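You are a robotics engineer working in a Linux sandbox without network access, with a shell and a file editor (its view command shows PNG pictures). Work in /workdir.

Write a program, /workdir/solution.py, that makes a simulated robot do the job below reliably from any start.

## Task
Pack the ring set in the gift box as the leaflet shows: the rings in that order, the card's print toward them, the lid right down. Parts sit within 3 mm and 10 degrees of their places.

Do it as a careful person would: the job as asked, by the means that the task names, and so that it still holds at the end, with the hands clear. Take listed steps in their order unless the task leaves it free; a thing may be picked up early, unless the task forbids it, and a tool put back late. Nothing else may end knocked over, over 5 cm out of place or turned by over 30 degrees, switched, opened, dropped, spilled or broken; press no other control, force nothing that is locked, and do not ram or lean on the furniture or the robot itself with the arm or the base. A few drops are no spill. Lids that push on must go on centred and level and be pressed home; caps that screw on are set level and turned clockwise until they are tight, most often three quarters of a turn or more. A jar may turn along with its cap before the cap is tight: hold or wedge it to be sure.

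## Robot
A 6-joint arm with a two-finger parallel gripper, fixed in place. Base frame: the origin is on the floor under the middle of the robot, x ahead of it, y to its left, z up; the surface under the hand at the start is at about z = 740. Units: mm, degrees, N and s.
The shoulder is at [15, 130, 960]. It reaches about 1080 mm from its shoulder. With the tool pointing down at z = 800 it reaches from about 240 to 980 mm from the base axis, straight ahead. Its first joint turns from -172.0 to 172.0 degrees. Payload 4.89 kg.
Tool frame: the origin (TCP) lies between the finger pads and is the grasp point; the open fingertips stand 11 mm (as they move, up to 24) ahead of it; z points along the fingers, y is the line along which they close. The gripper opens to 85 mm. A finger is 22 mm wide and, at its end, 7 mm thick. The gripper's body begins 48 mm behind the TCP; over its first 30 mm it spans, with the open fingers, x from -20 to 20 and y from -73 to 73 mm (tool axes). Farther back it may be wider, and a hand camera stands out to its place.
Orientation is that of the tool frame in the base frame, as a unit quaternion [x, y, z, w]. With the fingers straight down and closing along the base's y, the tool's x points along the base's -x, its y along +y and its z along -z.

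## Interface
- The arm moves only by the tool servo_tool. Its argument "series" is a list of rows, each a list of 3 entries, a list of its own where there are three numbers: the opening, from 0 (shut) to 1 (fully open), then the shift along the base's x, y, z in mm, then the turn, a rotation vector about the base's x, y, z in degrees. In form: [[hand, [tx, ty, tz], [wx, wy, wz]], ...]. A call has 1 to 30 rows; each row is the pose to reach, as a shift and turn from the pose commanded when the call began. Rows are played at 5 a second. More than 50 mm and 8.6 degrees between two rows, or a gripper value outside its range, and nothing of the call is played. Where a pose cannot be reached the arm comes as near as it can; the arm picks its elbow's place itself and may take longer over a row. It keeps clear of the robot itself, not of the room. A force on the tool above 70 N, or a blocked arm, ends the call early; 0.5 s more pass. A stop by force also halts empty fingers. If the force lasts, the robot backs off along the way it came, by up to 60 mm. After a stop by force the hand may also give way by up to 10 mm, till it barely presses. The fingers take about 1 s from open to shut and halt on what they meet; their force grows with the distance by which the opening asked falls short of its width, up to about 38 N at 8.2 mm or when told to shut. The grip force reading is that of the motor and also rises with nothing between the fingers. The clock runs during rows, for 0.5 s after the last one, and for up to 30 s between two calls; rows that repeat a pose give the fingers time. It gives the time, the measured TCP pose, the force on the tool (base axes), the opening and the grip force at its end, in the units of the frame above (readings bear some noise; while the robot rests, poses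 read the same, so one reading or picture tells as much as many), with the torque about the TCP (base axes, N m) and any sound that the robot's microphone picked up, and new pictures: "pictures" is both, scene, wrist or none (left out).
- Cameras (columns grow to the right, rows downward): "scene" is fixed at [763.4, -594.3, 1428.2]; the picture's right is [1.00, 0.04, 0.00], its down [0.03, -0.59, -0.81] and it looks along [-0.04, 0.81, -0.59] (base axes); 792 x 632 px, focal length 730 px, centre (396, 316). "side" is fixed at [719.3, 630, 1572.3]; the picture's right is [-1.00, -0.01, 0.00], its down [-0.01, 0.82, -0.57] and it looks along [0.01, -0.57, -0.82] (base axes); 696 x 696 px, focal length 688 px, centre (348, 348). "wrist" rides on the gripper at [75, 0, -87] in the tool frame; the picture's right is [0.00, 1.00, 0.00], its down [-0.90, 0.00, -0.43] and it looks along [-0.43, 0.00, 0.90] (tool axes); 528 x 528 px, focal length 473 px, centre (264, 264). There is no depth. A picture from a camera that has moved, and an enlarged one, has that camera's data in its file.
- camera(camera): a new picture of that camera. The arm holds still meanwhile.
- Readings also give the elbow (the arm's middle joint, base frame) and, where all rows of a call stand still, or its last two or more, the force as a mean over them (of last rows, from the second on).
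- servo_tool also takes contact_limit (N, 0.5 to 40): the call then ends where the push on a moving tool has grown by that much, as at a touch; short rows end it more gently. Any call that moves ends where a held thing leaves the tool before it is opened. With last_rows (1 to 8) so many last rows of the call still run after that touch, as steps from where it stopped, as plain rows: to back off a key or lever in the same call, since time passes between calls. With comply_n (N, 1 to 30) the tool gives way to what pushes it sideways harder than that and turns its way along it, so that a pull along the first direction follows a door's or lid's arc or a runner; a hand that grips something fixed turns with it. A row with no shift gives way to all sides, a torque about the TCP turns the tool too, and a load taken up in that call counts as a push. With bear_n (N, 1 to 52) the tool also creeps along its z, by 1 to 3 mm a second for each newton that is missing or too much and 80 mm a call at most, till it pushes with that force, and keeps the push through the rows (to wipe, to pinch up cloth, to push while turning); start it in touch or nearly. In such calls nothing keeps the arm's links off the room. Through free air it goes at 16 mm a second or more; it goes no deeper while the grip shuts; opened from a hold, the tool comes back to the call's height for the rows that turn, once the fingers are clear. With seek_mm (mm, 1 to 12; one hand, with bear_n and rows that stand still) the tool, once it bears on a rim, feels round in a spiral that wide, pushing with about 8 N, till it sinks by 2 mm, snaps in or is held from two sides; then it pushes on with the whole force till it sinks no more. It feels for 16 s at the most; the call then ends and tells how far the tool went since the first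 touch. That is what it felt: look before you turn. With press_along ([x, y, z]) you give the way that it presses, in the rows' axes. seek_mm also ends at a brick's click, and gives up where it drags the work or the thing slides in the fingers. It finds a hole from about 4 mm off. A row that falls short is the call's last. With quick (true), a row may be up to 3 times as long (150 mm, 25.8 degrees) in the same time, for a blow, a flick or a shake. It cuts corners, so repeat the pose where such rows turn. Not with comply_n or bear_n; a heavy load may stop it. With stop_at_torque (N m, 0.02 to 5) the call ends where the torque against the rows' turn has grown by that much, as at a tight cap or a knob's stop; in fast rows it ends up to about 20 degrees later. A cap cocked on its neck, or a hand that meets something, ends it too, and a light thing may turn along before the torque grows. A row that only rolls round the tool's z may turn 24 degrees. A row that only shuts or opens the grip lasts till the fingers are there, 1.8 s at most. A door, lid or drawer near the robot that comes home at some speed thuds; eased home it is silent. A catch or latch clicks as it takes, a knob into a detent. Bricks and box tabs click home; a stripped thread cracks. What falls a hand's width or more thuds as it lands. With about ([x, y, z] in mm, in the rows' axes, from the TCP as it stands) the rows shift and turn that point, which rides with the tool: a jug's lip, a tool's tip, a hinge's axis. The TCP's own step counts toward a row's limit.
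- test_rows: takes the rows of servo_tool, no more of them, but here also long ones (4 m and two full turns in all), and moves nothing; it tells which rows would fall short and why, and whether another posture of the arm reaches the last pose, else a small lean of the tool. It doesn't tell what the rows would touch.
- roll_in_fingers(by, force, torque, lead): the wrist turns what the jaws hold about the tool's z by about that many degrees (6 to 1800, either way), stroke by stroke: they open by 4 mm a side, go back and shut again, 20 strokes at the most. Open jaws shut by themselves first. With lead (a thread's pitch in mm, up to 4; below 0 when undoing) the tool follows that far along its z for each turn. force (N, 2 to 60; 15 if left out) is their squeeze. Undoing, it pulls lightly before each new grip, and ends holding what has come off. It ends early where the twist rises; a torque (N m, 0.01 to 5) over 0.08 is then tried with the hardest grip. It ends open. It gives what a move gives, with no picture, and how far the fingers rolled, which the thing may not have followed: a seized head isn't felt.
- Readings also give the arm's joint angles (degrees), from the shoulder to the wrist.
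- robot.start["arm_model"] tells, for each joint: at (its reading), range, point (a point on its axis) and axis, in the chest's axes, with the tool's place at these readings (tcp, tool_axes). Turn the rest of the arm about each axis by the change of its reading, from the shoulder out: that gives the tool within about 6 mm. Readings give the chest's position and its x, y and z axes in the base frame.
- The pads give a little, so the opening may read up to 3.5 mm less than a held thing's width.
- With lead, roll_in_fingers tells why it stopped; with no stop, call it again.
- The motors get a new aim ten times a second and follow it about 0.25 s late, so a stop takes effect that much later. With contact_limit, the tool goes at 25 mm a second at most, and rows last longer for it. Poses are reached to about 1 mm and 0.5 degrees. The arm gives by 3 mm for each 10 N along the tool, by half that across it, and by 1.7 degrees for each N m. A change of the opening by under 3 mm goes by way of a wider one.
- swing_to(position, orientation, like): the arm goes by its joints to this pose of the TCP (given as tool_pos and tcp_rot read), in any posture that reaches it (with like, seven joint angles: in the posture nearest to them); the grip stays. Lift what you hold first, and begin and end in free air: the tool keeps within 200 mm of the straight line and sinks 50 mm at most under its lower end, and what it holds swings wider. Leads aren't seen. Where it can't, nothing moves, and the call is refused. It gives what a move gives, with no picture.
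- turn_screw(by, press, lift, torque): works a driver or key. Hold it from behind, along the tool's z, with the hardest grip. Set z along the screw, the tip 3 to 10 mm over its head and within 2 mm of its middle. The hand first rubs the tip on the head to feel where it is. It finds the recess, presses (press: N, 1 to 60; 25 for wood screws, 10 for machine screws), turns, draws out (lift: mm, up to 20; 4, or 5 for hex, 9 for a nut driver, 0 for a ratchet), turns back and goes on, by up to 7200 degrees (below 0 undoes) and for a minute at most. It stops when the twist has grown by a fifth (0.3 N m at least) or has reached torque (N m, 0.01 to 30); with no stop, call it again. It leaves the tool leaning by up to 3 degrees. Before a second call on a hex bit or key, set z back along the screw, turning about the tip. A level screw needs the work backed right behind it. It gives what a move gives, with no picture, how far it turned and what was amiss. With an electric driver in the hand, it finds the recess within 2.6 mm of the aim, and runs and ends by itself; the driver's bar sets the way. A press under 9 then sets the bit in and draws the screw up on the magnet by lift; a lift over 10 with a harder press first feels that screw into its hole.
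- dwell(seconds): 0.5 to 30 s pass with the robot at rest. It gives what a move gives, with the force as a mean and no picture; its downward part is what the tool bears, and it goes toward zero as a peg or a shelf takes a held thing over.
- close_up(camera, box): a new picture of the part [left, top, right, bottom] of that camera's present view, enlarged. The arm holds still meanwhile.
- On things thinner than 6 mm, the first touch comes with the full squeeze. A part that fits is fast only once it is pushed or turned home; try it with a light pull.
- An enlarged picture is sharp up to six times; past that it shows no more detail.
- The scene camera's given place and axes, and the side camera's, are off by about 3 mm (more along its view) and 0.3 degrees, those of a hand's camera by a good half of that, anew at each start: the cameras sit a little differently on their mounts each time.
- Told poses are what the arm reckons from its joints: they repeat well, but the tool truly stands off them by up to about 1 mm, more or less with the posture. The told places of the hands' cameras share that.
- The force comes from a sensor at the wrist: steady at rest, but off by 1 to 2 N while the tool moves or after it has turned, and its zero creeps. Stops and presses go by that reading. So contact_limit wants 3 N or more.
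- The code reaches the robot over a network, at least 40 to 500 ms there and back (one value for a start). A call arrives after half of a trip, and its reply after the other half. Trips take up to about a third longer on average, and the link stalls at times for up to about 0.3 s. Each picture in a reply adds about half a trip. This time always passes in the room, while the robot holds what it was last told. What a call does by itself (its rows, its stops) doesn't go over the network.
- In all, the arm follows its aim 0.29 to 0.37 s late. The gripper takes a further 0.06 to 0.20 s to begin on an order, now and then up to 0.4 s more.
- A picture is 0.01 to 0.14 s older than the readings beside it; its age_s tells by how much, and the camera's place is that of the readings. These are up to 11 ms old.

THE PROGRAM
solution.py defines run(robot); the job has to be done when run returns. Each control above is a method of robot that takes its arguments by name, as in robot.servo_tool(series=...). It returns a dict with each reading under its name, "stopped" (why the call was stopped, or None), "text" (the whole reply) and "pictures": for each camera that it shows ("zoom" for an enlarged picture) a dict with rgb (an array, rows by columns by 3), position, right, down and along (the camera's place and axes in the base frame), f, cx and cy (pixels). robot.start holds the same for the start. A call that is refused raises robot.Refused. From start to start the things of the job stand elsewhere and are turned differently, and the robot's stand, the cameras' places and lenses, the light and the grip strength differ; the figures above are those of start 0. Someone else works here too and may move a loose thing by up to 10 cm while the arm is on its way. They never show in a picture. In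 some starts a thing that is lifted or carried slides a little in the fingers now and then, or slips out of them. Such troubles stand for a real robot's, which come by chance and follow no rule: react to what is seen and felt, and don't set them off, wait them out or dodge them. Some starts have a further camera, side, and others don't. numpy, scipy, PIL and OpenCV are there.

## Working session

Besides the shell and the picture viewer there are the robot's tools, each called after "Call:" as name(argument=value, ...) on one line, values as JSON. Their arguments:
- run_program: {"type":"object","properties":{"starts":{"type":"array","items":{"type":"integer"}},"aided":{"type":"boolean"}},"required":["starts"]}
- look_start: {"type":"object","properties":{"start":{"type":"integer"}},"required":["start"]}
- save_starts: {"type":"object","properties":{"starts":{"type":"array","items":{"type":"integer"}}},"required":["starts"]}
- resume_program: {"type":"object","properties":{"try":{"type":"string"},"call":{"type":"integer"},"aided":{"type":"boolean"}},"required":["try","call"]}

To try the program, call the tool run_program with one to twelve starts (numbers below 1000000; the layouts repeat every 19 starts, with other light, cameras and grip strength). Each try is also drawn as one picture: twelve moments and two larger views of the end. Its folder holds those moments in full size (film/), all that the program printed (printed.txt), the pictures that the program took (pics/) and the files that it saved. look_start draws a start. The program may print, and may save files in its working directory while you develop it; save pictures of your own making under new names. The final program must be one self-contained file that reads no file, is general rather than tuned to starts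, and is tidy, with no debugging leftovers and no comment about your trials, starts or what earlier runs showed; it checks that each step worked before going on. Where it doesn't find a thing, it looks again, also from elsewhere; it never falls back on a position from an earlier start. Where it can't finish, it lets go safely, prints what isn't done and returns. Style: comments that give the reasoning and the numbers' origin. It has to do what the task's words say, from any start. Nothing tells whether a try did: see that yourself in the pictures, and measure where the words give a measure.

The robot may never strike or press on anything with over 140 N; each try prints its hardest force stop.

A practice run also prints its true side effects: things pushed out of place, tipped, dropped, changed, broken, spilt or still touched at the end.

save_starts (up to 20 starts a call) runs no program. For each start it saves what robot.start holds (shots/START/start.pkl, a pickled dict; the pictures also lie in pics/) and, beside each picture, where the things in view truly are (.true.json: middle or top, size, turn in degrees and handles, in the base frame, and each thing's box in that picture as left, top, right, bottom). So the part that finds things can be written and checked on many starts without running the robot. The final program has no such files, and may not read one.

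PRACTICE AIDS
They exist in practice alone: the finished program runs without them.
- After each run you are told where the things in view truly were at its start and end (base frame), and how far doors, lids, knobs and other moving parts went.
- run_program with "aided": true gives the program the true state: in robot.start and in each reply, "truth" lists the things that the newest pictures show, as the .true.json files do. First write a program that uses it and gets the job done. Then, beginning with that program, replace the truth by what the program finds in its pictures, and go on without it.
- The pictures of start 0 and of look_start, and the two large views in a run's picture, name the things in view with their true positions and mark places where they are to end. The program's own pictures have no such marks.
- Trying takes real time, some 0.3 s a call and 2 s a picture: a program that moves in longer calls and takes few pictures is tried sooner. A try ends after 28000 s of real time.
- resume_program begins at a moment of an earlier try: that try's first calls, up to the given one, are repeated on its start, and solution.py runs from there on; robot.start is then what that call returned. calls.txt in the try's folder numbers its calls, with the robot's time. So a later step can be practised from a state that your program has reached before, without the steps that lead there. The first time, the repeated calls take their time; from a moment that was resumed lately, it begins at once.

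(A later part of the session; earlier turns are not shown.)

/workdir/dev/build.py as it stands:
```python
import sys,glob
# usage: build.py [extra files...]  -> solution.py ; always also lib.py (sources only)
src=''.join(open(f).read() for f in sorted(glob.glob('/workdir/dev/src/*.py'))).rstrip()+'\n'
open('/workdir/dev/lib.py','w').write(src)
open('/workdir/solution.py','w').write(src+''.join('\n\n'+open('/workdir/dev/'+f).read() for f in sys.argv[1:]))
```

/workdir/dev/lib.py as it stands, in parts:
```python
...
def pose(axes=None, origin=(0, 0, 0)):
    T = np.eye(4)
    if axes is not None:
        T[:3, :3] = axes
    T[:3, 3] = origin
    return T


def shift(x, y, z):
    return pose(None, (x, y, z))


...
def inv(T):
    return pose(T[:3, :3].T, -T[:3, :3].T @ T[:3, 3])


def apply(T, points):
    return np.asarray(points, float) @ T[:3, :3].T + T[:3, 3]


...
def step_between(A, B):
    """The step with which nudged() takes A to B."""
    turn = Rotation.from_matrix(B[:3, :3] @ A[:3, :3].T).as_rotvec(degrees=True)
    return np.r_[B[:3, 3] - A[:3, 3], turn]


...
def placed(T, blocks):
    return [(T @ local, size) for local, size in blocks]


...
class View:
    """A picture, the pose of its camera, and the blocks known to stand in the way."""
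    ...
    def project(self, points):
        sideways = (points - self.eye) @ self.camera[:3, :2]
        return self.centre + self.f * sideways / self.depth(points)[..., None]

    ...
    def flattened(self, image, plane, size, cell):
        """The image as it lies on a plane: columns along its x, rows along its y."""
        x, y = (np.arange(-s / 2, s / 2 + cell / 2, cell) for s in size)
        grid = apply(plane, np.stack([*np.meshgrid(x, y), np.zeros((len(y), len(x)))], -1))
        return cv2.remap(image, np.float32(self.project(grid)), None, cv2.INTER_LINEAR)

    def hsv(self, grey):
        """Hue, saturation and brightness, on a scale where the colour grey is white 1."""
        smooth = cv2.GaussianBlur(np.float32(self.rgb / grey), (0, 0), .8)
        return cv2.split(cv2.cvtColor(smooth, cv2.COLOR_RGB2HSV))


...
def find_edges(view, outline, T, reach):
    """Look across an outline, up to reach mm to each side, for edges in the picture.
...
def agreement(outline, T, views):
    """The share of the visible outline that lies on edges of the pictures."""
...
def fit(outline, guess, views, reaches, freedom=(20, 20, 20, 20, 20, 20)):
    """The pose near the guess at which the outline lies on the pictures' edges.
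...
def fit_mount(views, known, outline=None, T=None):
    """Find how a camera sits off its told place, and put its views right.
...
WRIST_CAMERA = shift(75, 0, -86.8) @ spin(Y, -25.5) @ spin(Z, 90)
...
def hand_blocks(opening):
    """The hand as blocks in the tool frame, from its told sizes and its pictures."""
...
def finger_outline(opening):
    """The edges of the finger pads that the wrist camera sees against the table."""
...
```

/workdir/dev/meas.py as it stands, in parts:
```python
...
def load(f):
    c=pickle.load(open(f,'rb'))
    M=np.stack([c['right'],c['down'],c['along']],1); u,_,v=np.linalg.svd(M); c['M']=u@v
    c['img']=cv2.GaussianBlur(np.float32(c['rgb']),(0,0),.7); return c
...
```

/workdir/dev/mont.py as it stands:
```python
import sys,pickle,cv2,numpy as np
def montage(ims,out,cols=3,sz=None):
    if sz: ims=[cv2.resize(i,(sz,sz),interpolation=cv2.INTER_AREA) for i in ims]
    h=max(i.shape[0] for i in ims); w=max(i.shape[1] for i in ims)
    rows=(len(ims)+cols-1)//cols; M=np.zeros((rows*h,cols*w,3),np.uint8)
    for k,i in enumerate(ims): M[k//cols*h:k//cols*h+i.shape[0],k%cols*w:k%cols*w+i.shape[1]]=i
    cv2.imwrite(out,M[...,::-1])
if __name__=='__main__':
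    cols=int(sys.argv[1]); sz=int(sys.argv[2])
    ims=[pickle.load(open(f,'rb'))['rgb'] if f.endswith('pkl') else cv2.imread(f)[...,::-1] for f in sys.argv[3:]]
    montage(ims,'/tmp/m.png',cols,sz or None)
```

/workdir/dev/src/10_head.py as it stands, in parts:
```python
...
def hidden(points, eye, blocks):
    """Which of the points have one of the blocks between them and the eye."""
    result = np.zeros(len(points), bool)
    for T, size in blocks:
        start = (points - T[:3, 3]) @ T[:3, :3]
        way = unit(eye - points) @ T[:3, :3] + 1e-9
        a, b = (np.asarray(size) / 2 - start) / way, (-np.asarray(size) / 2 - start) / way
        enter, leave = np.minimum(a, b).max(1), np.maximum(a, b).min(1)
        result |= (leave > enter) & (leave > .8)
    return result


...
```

Call:
run_program(starts=[29,30,31,32,33,34,35,36,37], aided=true)

```text
start 29: the program ran to its end; ended at 106 s after 51 calls; force stops 0; side effects: none; picture: runs/007_start29/film.png
truly, at the start (base frame, mm): ring pad middle [708.0, 228.0, 763.0], turned -52.0 degrees; green stone ring middle [660.0, 22.0, 766.0], turned -77.0 degrees; orange stone ring middle [673.0, 107.0, 766.0], turned 68.0 degrees; purple stone ring middle [756.0, -12.0, 766.0], turned 77.0 degrees; teal stone ring middle [641.0, 144.0, 766.0], turned 117.0 degrees; care card middle [856.0, -134.0, 771.0], turned -45.0 degrees; clear lid middle [1037.0, -71.0, 768.0], turned 157.0 degrees
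truly, at the end (base frame, mm): ring pad middle [708.0, 228.0, 763.0], turned -52.0 degrees; green stone ring middle [660.0, 22.0, 766.0], turned -77.0 degrees; orange stone ring middle [673.0, 107.0, 766.0], turned 68.0 degrees; purple stone ring middle [756.0, -12.0, 766.0], turned 77.0 degrees; teal stone ring middle [641.0, 144.0, 766.0], turned 117.0 degrees; care card middle [856.0, -134.0, 771.0], turned -45.0 degrees; clear lid middle [1037.0, -71.0, 768.0], turned 157.0 degrees; ring packing board middle [803.0, 11.0, 754.0], turned -45.0 degrees; blue gift box middle [832.0, 40.0, 760.0], turned -45.0 degrees; pink stone ring middle [662.0, 61.0, 772.0], turned -45.0 degrees; ring set leaflet middle [1049.0, 192.0, 873.0], turned -42.0 degrees

start 30: the program ran to its end; ended at 101 s after 52 calls; force stops 0; side effects: none; picture: runs/007_start30/film.png
truly, at the start (base frame, mm): ring pad middle [650.0, 269.0, 763.0], turned 77.0 degrees; green stone ring middle [556.0, 53.0, 754.0], turned -9.0 degrees; orange stone ring middle [547.0, 238.0, 744.0], turned -63.0 degrees; purple stone ring middle [618.0, 58.0, 766.0], turned 175.0 degrees; teal stone ring middle [569.0, 108.0, 766.0], turned 148.0 degrees; care card middle [821.0, -98.0, 771.0], turned -45.0 degrees; clear lid middle [918.0, 10.0, 770.0], turned 140.0 degrees; pink stone ring middle [626.0, 96.0, 772.0], turned -45.0 degrees; ring packing board middle [768.0, 47.0, 754.0], turned -45.0 degrees; blue gift box middle [796.0, 75.0, 760.0], turned -45.0 degrees
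truly, at the end (base frame, mm): ring pad middle [650.0, 269.0, 763.0], turned 77.0 degrees; green stone ring middle [556.0, 53.0, 754.0], turned -9.0 degrees; orange stone ring middle [547.0, 238.0, 744.0], turned -63.0 degrees; purple stone ring middle [618.0, 58.0, 766.0], turned 175.0 degrees; teal stone ring middle [569.0, 108.0, 766.0], turned 148.0 degrees; care card middle [821.0, -98.0, 771.0], turned -45.0 degrees; clear lid middle [918.0, 10.0, 770.0], turned 140.0 degrees; ring packing board middle [768.0, 47.0, 754.0], turned -45.0 degrees; blue gift box middle [796.0, 75.0, 760.0], turned -45.0 degrees; pink stone ring middle [626.0, 96.0, 772.0], turned -45.0 degrees; ring set leaflet middle [980.0, 287.0, 873.0], turned -46.0 degrees

start 31: the program ran to its end; ended at 82 s after 51 calls; force stops 0; side effects: none; picture: runs/007_start31/film.png
truly, at the start (base frame, mm): ring pad middle [586.0, 265.0, 763.0], turned 78.0 degrees; green stone ring middle [641.0, 130.0, 766.0], turned -12.0 degrees; orange stone ring middle [437.0, 170.0, 754.0], turned 164.0 degrees; purple stone ring middle [510.0, -23.0, 744.0], turned -77.0 degrees; teal stone ring middle [510.0, 49.0, 744.0], turned -174.0 degrees; care card middle [750.0, -98.0, 771.0], turned -45.0 degrees; clear lid middle [903.0, 12.0, 767.0], turned -11.0 degrees; pink stone ring middle [556.0, 96.0, 772.0], turned -45.0 degrees; ring packing board middle [697.0, 47.0, 754.0], turned -45.0 degrees; blue gift box middle [725.0, 75.0, 760.0], turned -45.0 degrees; ring set leaflet middle [901.0, 284.0, 873.0], turned -46.0 degrees
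truly, at the end (base frame, mm): ring pad middle [586.0, 265.0, 763.0], turned 78.0 degrees; green stone ring middle [641.0, 130.0, 766.0], turned -12.0 degrees; orange stone ring middle [437.0, 170.0, 754.0], turned 164.0 degrees; purple stone ring middle [510.0, -23.0, 744.0], turned -77.0 degrees; teal stone ring middle [510.0, 49.0, 744.0], turned -174.0 degrees; care card middle [750.0, -98.0, 771.0], turned -45.0 degrees; clear lid middle [903.0, 12.0, 767.0], turned -11.0 degrees; ring packing board middle [697.0, 47.0, 754.0], turned -45.0 degrees; blue gift box middle [725.0, 75.0, 760.0], turned -45.0 degrees; pink stone ring middle [556.0, 96.0, 772.0], turned -45.0 degrees; ring set leaflet middle [901.0, 284.0, 873.0], turned -46.0 degrees

start 32: the program ran to its end; ended at 94 s after 52 calls; force stops 0; side effects: none; picture: runs/007_start32/film.png
truly, at the start (base frame, mm): ring pad middle [672.0, 303.0, 761.0], turned 83.0 degrees; green stone ring middle [654.0, 49.0, 766.0], turned -172.0 degrees; orange stone ring middle [537.0, 141.0, 766.0], turned -172.0 degrees; purple stone ring middle [541.0, 42.0, 754.0], turned 58.0 degrees; teal stone ring middle [571.0, 209.0, 766.0], turned -169.0 degrees; care card middle [786.0, -63.0, 771.0], turned -45.0 degrees; clear lid middle [904.0, -5.0, 770.0], turned -50.0 degrees; pink stone ring middle [591.0, 132.0, 772.0], turned -45.0 degrees
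truly, at the end (base frame, mm): ring pad middle [672.0, 303.0, 761.0], turned 83.0 degrees; green stone ring middle [654.0, 49.0, 766.0], turned -172.0 degrees; orange stone ring middle [537.0, 141.0, 766.0], turned -172.0 degrees; purple stone ring middle [541.0, 42.0, 754.0], turned 58.0 degrees; teal stone ring middle [571.0, 209.0, 766.0], turned -169.0 degrees; care card middle [786.0, -63.0, 771.0], turned -45.0 degrees; clear lid middle [904.0, -5.0, 770.0], turned -50.0 degrees; ring packing board middle [733.0, 82.0, 754.0], turned -45.0 degrees; blue gift box middle [761.0, 110.0, 760.0], turned -45.0 degrees; pink stone ring middle [591.0, 132.0, 772.0], turned -45.0 degrees; ring set leaflet middle [954.0, 294.0, 873.0], turned -45.0 degrees

start 33: the program ran to its end; ended at 84 s after 51 calls; force stops 0; side effects: none; picture: runs/007_start33/film.png
truly, at the start (base frame, mm): ring pad middle [665.0, 208.0, 763.0], turned -171.0 degrees; green stone ring middle [610.0, -70.0, 754.0], turned 81.0 degrees; orange stone ring middle [532.0, 38.0, 744.0], turned 121.0 degrees; purple stone ring middle [657.0, -161.0, 744.0], turned 150.0 degrees; teal stone ring middle [673.0, 102.0, 766.0], turned -172.0 degrees; care card middle [821.0, -169.0, 771.0], turned -45.0 degrees; clear lid middle [983.0, -159.0, 769.0], turned -152.0 degrees; folded purple t-shirt middle [190.0, 716.0, 771.0], turned -44.0 degrees
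truly, at the end (base frame, mm): ring pad middle [665.0, 208.0, 763.0], turned -171.0 degrees; green stone ring middle [610.0, -70.0, 754.0], turned 81.0 degrees; orange stone ring middle [532.0, 38.0, 744.0], turned 121.0 degrees; purple stone ring middle [657.0, -161.0, 744.0], turned 150.0 degrees; teal stone ring middle [673.0, 102.0, 766.0], turned -172.0 degrees; care card middle [821.0, -169.0, 771.0], turned -45.0 degrees; clear lid middle [983.0, -159.0, 769.0], turned -152.0 degrees; ring packing board middle [768.0, -24.0, 754.0], turned -45.0 degrees; blue gift box middle [796.0, 4.0, 760.0], turned -45.0 degrees; pink stone ring middle [626.0, 25.0, 772.0], turned -45.0 degrees; ring set leaflet middle [983.0, 168.0, 873.0], turned -42.0 degrees

start 34: the program ran to its end; ended at 93 s after 51 calls; force stops 0; side effects: none; picture: runs/007_start34/film.png
truly, at the start (base frame, mm): ring pad middle [626.0, 249.0, 763.0], turned 153.0 degrees; green stone ring middle [596.0, 87.0, 766.0], turned -87.0 degrees; orange stone ring middle [449.0, 204.0, 754.0], turned 179.0 degrees; purple stone ring middle [553.0, -18.0, 744.0], turned -180.0 degrees; teal stone ring middle [486.0, 128.0, 766.0], turned -9.0 degrees; care card middle [750.0, -98.0, 771.0], turned -45.0 degrees; clear lid middle [807.0, -29.0, 770.0], turned 80.0 degrees
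truly, at the end (base frame, mm): ring pad middle [626.0, 249.0, 763.0], turned 153.0 degrees; green stone ring middle [596.0, 87.0, 766.0], turned -87.0 degrees; orange stone ring middle [449.0, 204.0, 754.0], turned 179.0 degrees; purple stone ring middle [553.0, -18.0, 744.0], turned -180.0 degrees; teal stone ring middle [486.0, 128.0, 766.0], turned -9.0 degrees; care card middle [750.0, -98.0, 771.0], turned -45.0 degrees; clear lid middle [807.0, -29.0, 770.0], turned 80.0 degrees; ring packing board middle [697.0, 47.0, 754.0], turned -45.0 degrees; blue gift box middle [725.0, 75.0, 760.0], turned -45.0 degrees; pink stone ring middle [556.0, 96.0, 772.0], turned -45.0 degrees; ring set leaflet middle [890.0, 221.0, 873.0], turned -43.0 degrees

start 35: the program ran to its end; ended at 107 s after 51 calls; force stops 0; side effects: none; picture: runs/007_start35/film.png
truly, at the start (base frame, mm): ring pad middle [499.0, 249.0, 758.0], turned 15.0 degrees; green stone ring middle [633.0, 40.0, 754.0], turned 165.0 degrees; orange stone ring middle [534.0, 189.0, 744.0], turned 122.0 degrees; purple stone ring middle [704.0, 77.0, 766.0], turned 149.0 degrees; teal stone ring middle [568.0, 141.0, 744.0], turned -62.0 degrees; care card middle [821.0, -28.0, 771.0], turned -45.0 degrees; clear lid middle [863.0, 40.0, 770.0], turned -148.0 degrees
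truly, at the end (base frame, mm): ring pad middle [499.0, 249.0, 758.0], turned 15.0 degrees; green stone ring middle [633.0, 40.0, 754.0], turned 165.0 degrees; orange stone ring middle [534.0, 189.0, 744.0], turned 122.0 degrees; purple stone ring middle [704.0, 77.0, 766.0], turned 149.0 degrees; teal stone ring middle [568.0, 141.0, 744.0], turned -62.0 degrees; care card middle [821.0, -28.0, 771.0], turned -45.0 degrees; clear lid middle [863.0, 40.0, 770.0], turned -148.0 degrees; ring packing board middle [768.0, 117.0, 754.0], turned -45.0 degrees; blue gift box middle [796.0, 146.0, 760.0], turned -45.0 degrees; pink stone ring middle [626.0, 167.0, 772.0], turned -45.0 degrees; ring set leaflet middle [958.0, 330.0, 873.0], turned -31.0 degrees

start 36: the program ran to its end; ended at 101 s after 51 calls; force stops 0; side effects: none; picture: runs/007_start36/film.png
truly, at the start (base frame, mm): ring pad middle [623.0, 271.0, 763.0], turned -132.0 degrees; green stone ring middle [642.0, 140.0, 766.0], turned 49.0 degrees; orange stone ring middle [447.0, 111.0, 744.0], turned 79.0 degrees; purple stone ring middle [546.0, 48.0, 744.0], turned 24.0 degrees; teal stone ring middle [509.0, 256.0, 744.0], turned 117.0 degrees; care card middle [786.0, -63.0, 771.0], turned -45.0 degrees; clear lid middle [863.0, 33.0, 770.0], turned -108.0 degrees; pink stone ring middle [591.0, 132.0, 772.0], turned -45.0 degrees; ring packing board middle [733.0, 82.0, 754.0], turned -45.0 degrees; blue gift box middle [761.0, 110.0, 760.0], turned -45.0 degrees; ring set leaflet middle [906.0, 256.0, 873.0], turned -46.0 degrees
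truly, at the end (base frame, mm): ring pad middle [623.0, 271.0, 763.0], turned -132.0 degrees; green stone ring middle [642.0, 140.0, 766.0], turned 49.0 degrees; orange stone ring middle [447.0, 111.0, 744.0], turned 79.0 degrees; purple stone ring middle [546.0, 48.0, 744.0], turned 24.0 degrees; teal stone ring middle [509.0, 256.0, 744.0], turned 117.0 degrees; care card middle [786.0, -63.0, 771.0], turned -45.0 degrees; clear lid middle [863.0, 33.0, 770.0], turned -108.0 degrees; ring packing board middle [733.0, 82.0, 754.0], turned -45.0 degrees; blue gift box middle [761.0, 110.0, 760.0], turned -45.0 degrees; pink stone ring middle [591.0, 132.0, 772.0], turned -45.0 degrees; ring set leaflet middle [906.0, 256.0, 873.0], turned -46.0 degrees

start 37: the program ran to its end; ended at 98 s after 51 calls; force stops 0; side effects: none; picture: runs/007_start37/film.png
truly, at the start (base frame, mm): ring pad middle [576.0, 166.0, 759.0], turned -114.0 degrees; green stone ring middle [684.0, -71.0, 766.0], turned 104.0 degrees; orange stone ring middle [520.0, 74.0, 766.0], turned 127.0 degrees; purple stone ring middle [615.0, -123.0, 754.0], turned -6.0 degrees; teal stone ring middle [559.0, 59.0, 766.0], turned 139.0 degrees; care card middle [786.0, -204.0, 771.0], turned -45.0 degrees; clear lid middle [965.0, -156.0, 769.0], turned -157.0 degrees; pink stone ring middle [591.0, -10.0, 772.0], turned -45.0 degrees; ring packing board middle [733.0, -59.0, 754.0], turned -45.0 degrees; blue gift box middle [761.0, -31.0, 760.0], turned -45.0 degrees
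truly, at the end (base frame, mm): ring pad middle [576.0, 166.0, 759.0], turned -114.0 degrees; green stone ring middle [684.0, -71.0, 766.0], turned 104.0 degrees; orange stone ring middle [520.0, 74.0, 766.0], turned 127.0 degrees; purple stone ring middle [615.0, -123.0, 754.0], turned -6.0 degrees; teal stone ring middle [559.0, 59.0, 766.0], turned 139.0 degrees; care card middle [786.0, -204.0, 771.0], turned -45.0 degrees; clear lid middle [965.0, -156.0, 769.0], turned -157.0 degrees; ring packing board middle [733.0, -59.0, 754.0], turned -45.0 degrees; blue gift box middle [761.0, -31.0, 760.0], turned -45.0 degrees; pink stone ring middle [591.0, -10.0, 772.0], turned -45.0 degrees; ring set leaflet middle [946.0, 169.0, 873.0], turned -36.0 degrees
```

```bash
cd /workdir/dev; cat > ds.py <<'E'
import pickle,glob,sys,time
from lib import *
from mont import montage
np.set_printoptions(precision=2,suppress=True,linewidth=190)
def data(s): return pickle.load(open(glob.glob(f'../runs/00[567]_start{s}/data.pkl')[0],'rb'))
def views(d,tag,err=None):
    o=[]
    for p in d['pics']:
        if p['tag']==tag:
            v=View(p['pic'],pose() if err is None else err); v.w=p['w']; v.truth=p['truth']
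            v.tool=v.told@inv(WRIST_CAMERA) if 'box_' not in tag else p['aim']
            v.blocks=placed(v.tool,hand_blocks(v.w)); o.append(v)
    return o
def calib(d):
    F=views(d,'finger')+views(d,'boxF'); V=F+views(d,'box')
    e,T=fit_mount(V,[(v,finger_outline(v.w),v.tool) for v in F])
    e2,T=fit_mount(V,[(v,finger_outline(v.w),v.tool) for v in F],box_outline,d['board']@shift(0,40,8))
    return e,e2,T,V
def draw(v,outline,T,im=None,col=(255,0,0)):
    im=v.rgb.copy() if im is None else im
    P,a,off,cl=find_edges(v,outline,T,.5)
    for p,c in zip(v.project(P),cl): cv2.circle(im,tuple(np.int32(np.round(p*16))),16,col if c>.5 else (0,0,255),-1,cv2.LINE_AA,4)
    return im
try: CAL=pickle.load(open('cal.pkl','rb'))
except Exception: CAL={}
E
cat > t_cal.py <<'E'
from ds import *
for s in range(19,38):
    d=data(s); t=time.time(); e,e2,T,V=calib(d); CAL[s]=e2
    fe=[step_between(pose(),inv(v.tool)@fit(finger_outline(v.w),v.tool,[v],[1,.7,.7],(9,9,9,.01,.01,.01)))[:3] for v in V[:1]]
    print(s,step_between(pose(),e2),'d',step_between(e,e2)[:3],'box',step_between(d['board']@shift(0,40,8),T),np.array([agreement(box_outline,T,[v]) for v in V[2:]]),*fe)
pickle.dump(CAL,open('cal.pkl','wb'))
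E
python3 t_cal.py
cat > t_col.py <<'E'
from ds import *
for s in range(19,38,2):
    d=data(s); S=views(d,'survey',CAL[s]); v=S[1]
    grey=np.median(v.flattened(v.rgb,d['board'],(300,180),3).reshape(-1,3),0); o=[]
    def col(v,P,r):
        H=np.stack(v.hsv(grey),-1); x,y=np.int32(v.project(np.array(P,float))); a=H[y-r:y+r+1,x-r:x+r+1].reshape(-1,3); m=np.median(a,0); return '%3d %.2f %.2f'%tuple(m)
    for n in ('green','orange','purple','teal'):
        c=views(d,n,CAL[s])[0]; t=c.truth[n+' stone ring']
        o.append(col(c,np.array(t['centre'])+[0,0,12],30) if t['tilt']<5 else ' '*13)
    for P in ([-135,-65,31],[-100,-73,16],[0,40,3],[0,130,-12]): o.append(col(v,apply(d['board'],P),2))
    c=views(d,'ring pad',CAL[s])[0]; o.append(col(c,np.array(c.truth['ring pad']['centre'])+[0,0,11],30))
    print(s,grey,' | '.join(o))
E
python3 t_col.py
```

```text
19 [ 0.  0.  0. -0. -0.  0.] d [0. 0. 0.] box [0. 0. 0. 0. 0. 0.] [0. 0. 0.] [0. 0. 0.]
20 [ 0.  0.  0.  0. -0.  0.] d [0. 0. 0.] box [0. 0. 0. 0. 0. 0.] [0. 0. 0.] [0. 0. 0.]
21 [ 0.  0.  0. -0. -0. -0.] d [0. 0. 0.] box [0. 0. 0. 0. 0. 0.] [0. 0. 0.] [0. 0. 0.]
22 [ 0.  0.  0.  0. -0.  0.] d [0. 0. 0.] box [0. 0. 0. 0. 0. 0.] [0. 0. 0.] [0. 0. 0.]
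23 [ 0.  0.  0.  0. -0. -0.] d [0. 0. 0.] box [0. 0. 0. 0. 0. 0.] [0. 0. 0.] [0. 0. 0.]
24 [ 0.  0.  0.  0. -0. -0.] d [0. 0. 0.] box [0. 0. 0. 0. 0. 0.] [0. 0. 0.] [0. 0. 0.]
25 [ 0.  0.  0. -0.  0. -0.] d [0. 0. 0.] box [0. 0. 0. 0. 0. 0.] [0. 0. 0.] [0. 0. 0.]
26 [ 0.  0.  0. -0. -0. -0.] d [0. 0. 0.] box [0. 0. 0. 0. 0. 0.] [0. 0. 0.] [0. 0. 0.]
27 [ 0.  0.  0. -0.  0.  0.] d [0. 0. 0.] box [0. 0. 0. 0. 0. 0.] [0. 0. 0.] [0. 0. 0.]
28 [ 0.  0.  0.  0. -0.  0.] d [0. 0. 0.] box [0. 0. 0. 0. 0. 0.] [0. 0. 0.] [0. 0. 0.]
29 [0. 0. 0. 0. 0. 0.] d [0. 0. 0.] box [0. 0. 0. 0. 0. 0.] [0. 0. 0.] [0. 0. 0.]
30 [ 0.  0.  0.  0. -0.  0.] d [0. 0. 0.] box [0. 0. 0. 0. 0. 0.] [0. 0. 0.] [0. 0. 0.]
31 [ 0.  0.  0.  0. -0.  0.] d [0. 0. 0.] box [0. 0. 0. 0. 0. 0.] [0. 0. 0.] [0. 0. 0.]
32 [0. 0. 0. 0. 0. 0.] d [0. 0. 0.] box [0. 0. 0. 0. 0. 0.] [0. 0. 0.] [0. 0. 0.]
33 [ 0.  0.  0.  0.  0. -0.] d [0. 0. 0.] box [0. 0. 0. 0. 0. 0.] [0. 0. 0.] [0. 0. 0.]
34 [0. 0. 0. 0. 0. 0.] d [0. 0. 0.] box [0. 0. 0. 0. 0. 0.] [0. 0. 0.] [0. 0. 0.]
35 [ 0.  0.  0. -0.  0. -0.] d [0. 0. 0.] box [0. 0. 0. 0. 0. 0.] [0. 0. 0.] [0. 0. 0.]
36 [ 0.  0.  0.  0. -0. -0.] d [0. 0. 0.] box [0. 0. 0. 0. 0. 0.] [0. 0. 0.] [0. 0. 0.]
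37 [ 0.  0.  0.  0.  0. -0.] d [0. 0. 0.] box [0. 0. 0. 0. 0. 0.] [0. 0. 0.] [0. 0. 0.]
19 [128. 124. 121.]               |               | 266 0.48 1.36 |               | 346 0.25 1.47 |  34 0.48 1.31 | 215 0.33 0.69 |  43 0.38 1.65 |  44 0.07 1.72
21 [136. 135. 130.]               |               |               | 181 0.54 1.35 | 345 0.24 1.45 |  33 0.40 1.16 | 214 0.33 0.68 |  44 0.38 1.62 |  82 0.02 1.68
23 [108. 107. 107.] 116 0.44 1.20 |  17 0.76 1.91 | 266 0.48 1.47 | 180 0.52 1.56 | 346 0.27 1.72 |  33 0.46 1.38 | 216 0.35 0.67 |  41 0.41 1.73 |  45 0.07 1.95
25 [143. 140. 132.] 117 0.40 1.27 |               | 265 0.45 1.41 |               | 324 0.13 1.73 |  33 0.47 1.36 | 215 0.34 0.70 |  42 0.40 1.61 | 225 0.01 1.75
27 [131. 133. 133.]               |               | 266 0.47 1.23 | 180 0.53 1.48 | 341 0.18 1.81 |  33 0.49 1.39 | 215 0.34 0.70 |  41 0.40 1.67 |  40 0.07 1.78
29 [145. 152. 152.] 116 0.40 1.10 |  18 0.72 1.56 | 266 0.44 1.21 | 180 0.47 1.52 | 348 0.28 1.56 |  33 0.47 1.34 | 215 0.34 0.67 |  40 0.42 1.58 |  15 0.05 1.76
31 [115. 124. 123.] 117 0.40 1.45 |  18 0.74 1.90 |               |               | 341 0.24 1.76 |  32 0.48 1.46 | 215 0.34 0.68 |  40 0.43 1.66 |  41 0.07 2.19
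33 [146. 149. 144.] 114 0.42 1.22 |               |               | 181 0.50 1.50 | 339 0.16 1.62 |  33 0.48 1.29 | 215 0.33 0.69 |  43 0.39 1.62 |  38 0.05 1.64
35 [131. 131. 120.] 110 0.41 1.30 |               | 267 0.45 1.45 |               | 333 0.16 1.62 |  33 0.48 1.38 | 215 0.33 0.69 |  43 0.39 1.59 |  36 0.04 1.67
37 [130. 127. 119.] 114 0.42 1.16 |  19 0.74 1.72 | 267 0.47 1.27 | 182 0.52 1.83 | 345 0.26 1.59 |  33 0.49 1.35 | 215 0.35 0.64 |  41 0.43 1.58 |  46 0.06 1.96
```

```bash
cd /workdir/dev; python3 - <<'E'
s=open('src/10_head.py').read()
s=s.replace("""    result = np.zeros(len(points), bool)
""","""    result = np.zeros(len(points), bool)
    far = np.linalg.norm(eye - points, axis=1) - 15  # short of the camera's own housing
""").replace("(leave > enter) & (leave > .8)","(leave > enter) & (leave > .8) & (enter < far)")
open('src/10_head.py','w').write(s)
E
python3 build.py; python3 t_cal.py
```

```text
19 [-0.57 -1.06  2.51  0.   -0.07 -0.25] d [-0.08 -0.13  0.01] box [ 0.26 -0.96  0.14  0.07  0.08 -0.05] [0.99 0.97 0.99] [-0.16 -0.01  0.11]
20 [ 0.81 -0.76  3.54 -0.03 -0.15 -0.14] d [ 0.19 -0.27  0.03] box [ 0.05 -0.35  0.21  0.32 -0.29  0.13] [0.98 0.92 0.98] [-0.23 -0.05  0.21]
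21 [ 0.99 -2.39  0.96  0.13  0.11  0.14] d [-0.07 -0.08 -0.12] box [ 0.65 -0.4  -0.53  0.33 -0.16 -0.06] [1.   0.94 0.95] [ 0.27 -0.01 -0.38]
22 [-1.22  1.65 -2.89  0.02 -0.02 -0.03] d [-0.05 -0.03 -0.08] box [ 0.22 -0.51 -0.12 -0.09 -0.03  0.16] [0.98 0.96 1.  ] [ 0.24 -0.03 -0.48]
23 [-1.59 -1.89  0.44  0.06  0.05  0.14] d [-0.08 -0.1  -0.06] box [ 0.73 -0.6  -0.12  0.1  -0.24 -0.02] [0.99 0.95 0.98] [ 0.29 -0.02 -0.49]
24 [-1.24 -1.06  3.4   0.13 -0.13  0.12] d [ 0.23  0.01 -0.11] box [ 0.55  1.35 -0.41  0.07  0.18 -0.09] [0.99 0.97 0.98] [ 0.28 -0.01 -0.56]
25 [ 1.86  1.07 -0.33  0.02 -0.13 -0.11] d [ 0.21 -0.1  -0.02] box [ 0.25 -1.23 -1.42  0.1  -0.02  0.06] [0.99 0.95 0.98] [ 0.01 -0.04 -0.05]
26 [-3.6  -0.95  1.23  0.02  0.42 -0.13] d [-1.1  -0.58  0.91] box [ 0.87  0.59 -0.81  0.31 -0.08  0.23] [1.   0.96 0.97] [ 0.47 -0.02 -0.42]
27 [-0.1   1.86 -1.02  0.21  0.29 -0.21] d [-0.69  0.22 -0.13] box [ 0.76 -0.71  0.04  0.02  0.21  0.28] [0.99 0.97 0.99] [-0.03 -0.02  0.06]
28 [ 0.22  0.95 -1.77  0.09  0.19 -0.15] d [-0.46 -0.04 -0.08] box [-0.44 -0.95  0.    0.25 -0.18 -0.04] [1.   0.94 0.98] [-0.03 -0.02  0.04]
29 [ 2.8  -0.87 -3.15 -0.21  0.14 -0.03] d [-0.2  -0.58  0.11] box [ 0.92  0.77 -0.31  0.26 -0.21  0.15] [1.   0.95 0.98] [-0.23 -0.03  0.33]
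30 [ 1.1   1.7   0.43 -0.15  0.06  0.02] d [-0.06 -0.29  0.06] box [-0.54 -0.96  0.05 -0.11  0.02 -0.04] [0.99 0.95 0.99] [-0.03 -0.02 -0.24]
31 [ 0.76 -0.58 -1.97 -0.09  0.01 -0.07] d [-0.   -0.32  0.01] box [-0.56  0.82 -0.83  0.67 -0.13  0.03] [0.98 0.91 0.96] [ 0.14 -0.03 -0.26]
32 [-0.78  0.7  -0.54  0.02  0.19 -0.04] d [-0.43 -0.1  -0.05] box [-0.35  0.92 -0.53  0.23  0.25  0.11] [1.   0.96 0.97] [ 0.22 -0.03 -0.51]
33 [ 0.87 -0.11  1.07 -0.21 -0.08  0.26] d [ 0.38 -0.36  0.1 ] box [-0.4   0.13 -0.23 -0.17  0.26 -0.23] [0.99 0.95 0.99] [ 0.13 -0.   -0.63]
34 [ 0.23  1.86  2.26  0.16 -0.22  0.12] d [ 0.49  0.12 -0.17] box [ 1.11  0.14 -0.17  0.06 -0.16 -0.12] [0.99 0.93 0.97] [ 0.39 -0.01 -0.67]
35 [ 0.82  1.87 -2.01 -0.06 -0.23 -0.11] d [ 0.4  -0.15  0.02] box [ 0.03  1.25 -0.19 -0.21  0.15 -0.01] [0.99 0.96 0.96] [-0.1  -0.02  0.07]
36 [-0.39 -0.29  0.14 -0.01 -0.07  0.06] d [ 0.14 -0.21 -0.03] box [ 0.36 -0.38 -0.06  0.03 -0.16  0.04] [0.99 0.95 0.98] [ 0.02 -0.03 -0.16]
37 [ 0.33 -1.02  1.58  0.   -0.01 -0.03] d [-0.03 -0.15 -0.04] box [-0.38  0.21 -0.37 -0.01 -0.02  0.08] [0.99 0.95 0.93] [ 0.28 -0.04 -0.54]
```

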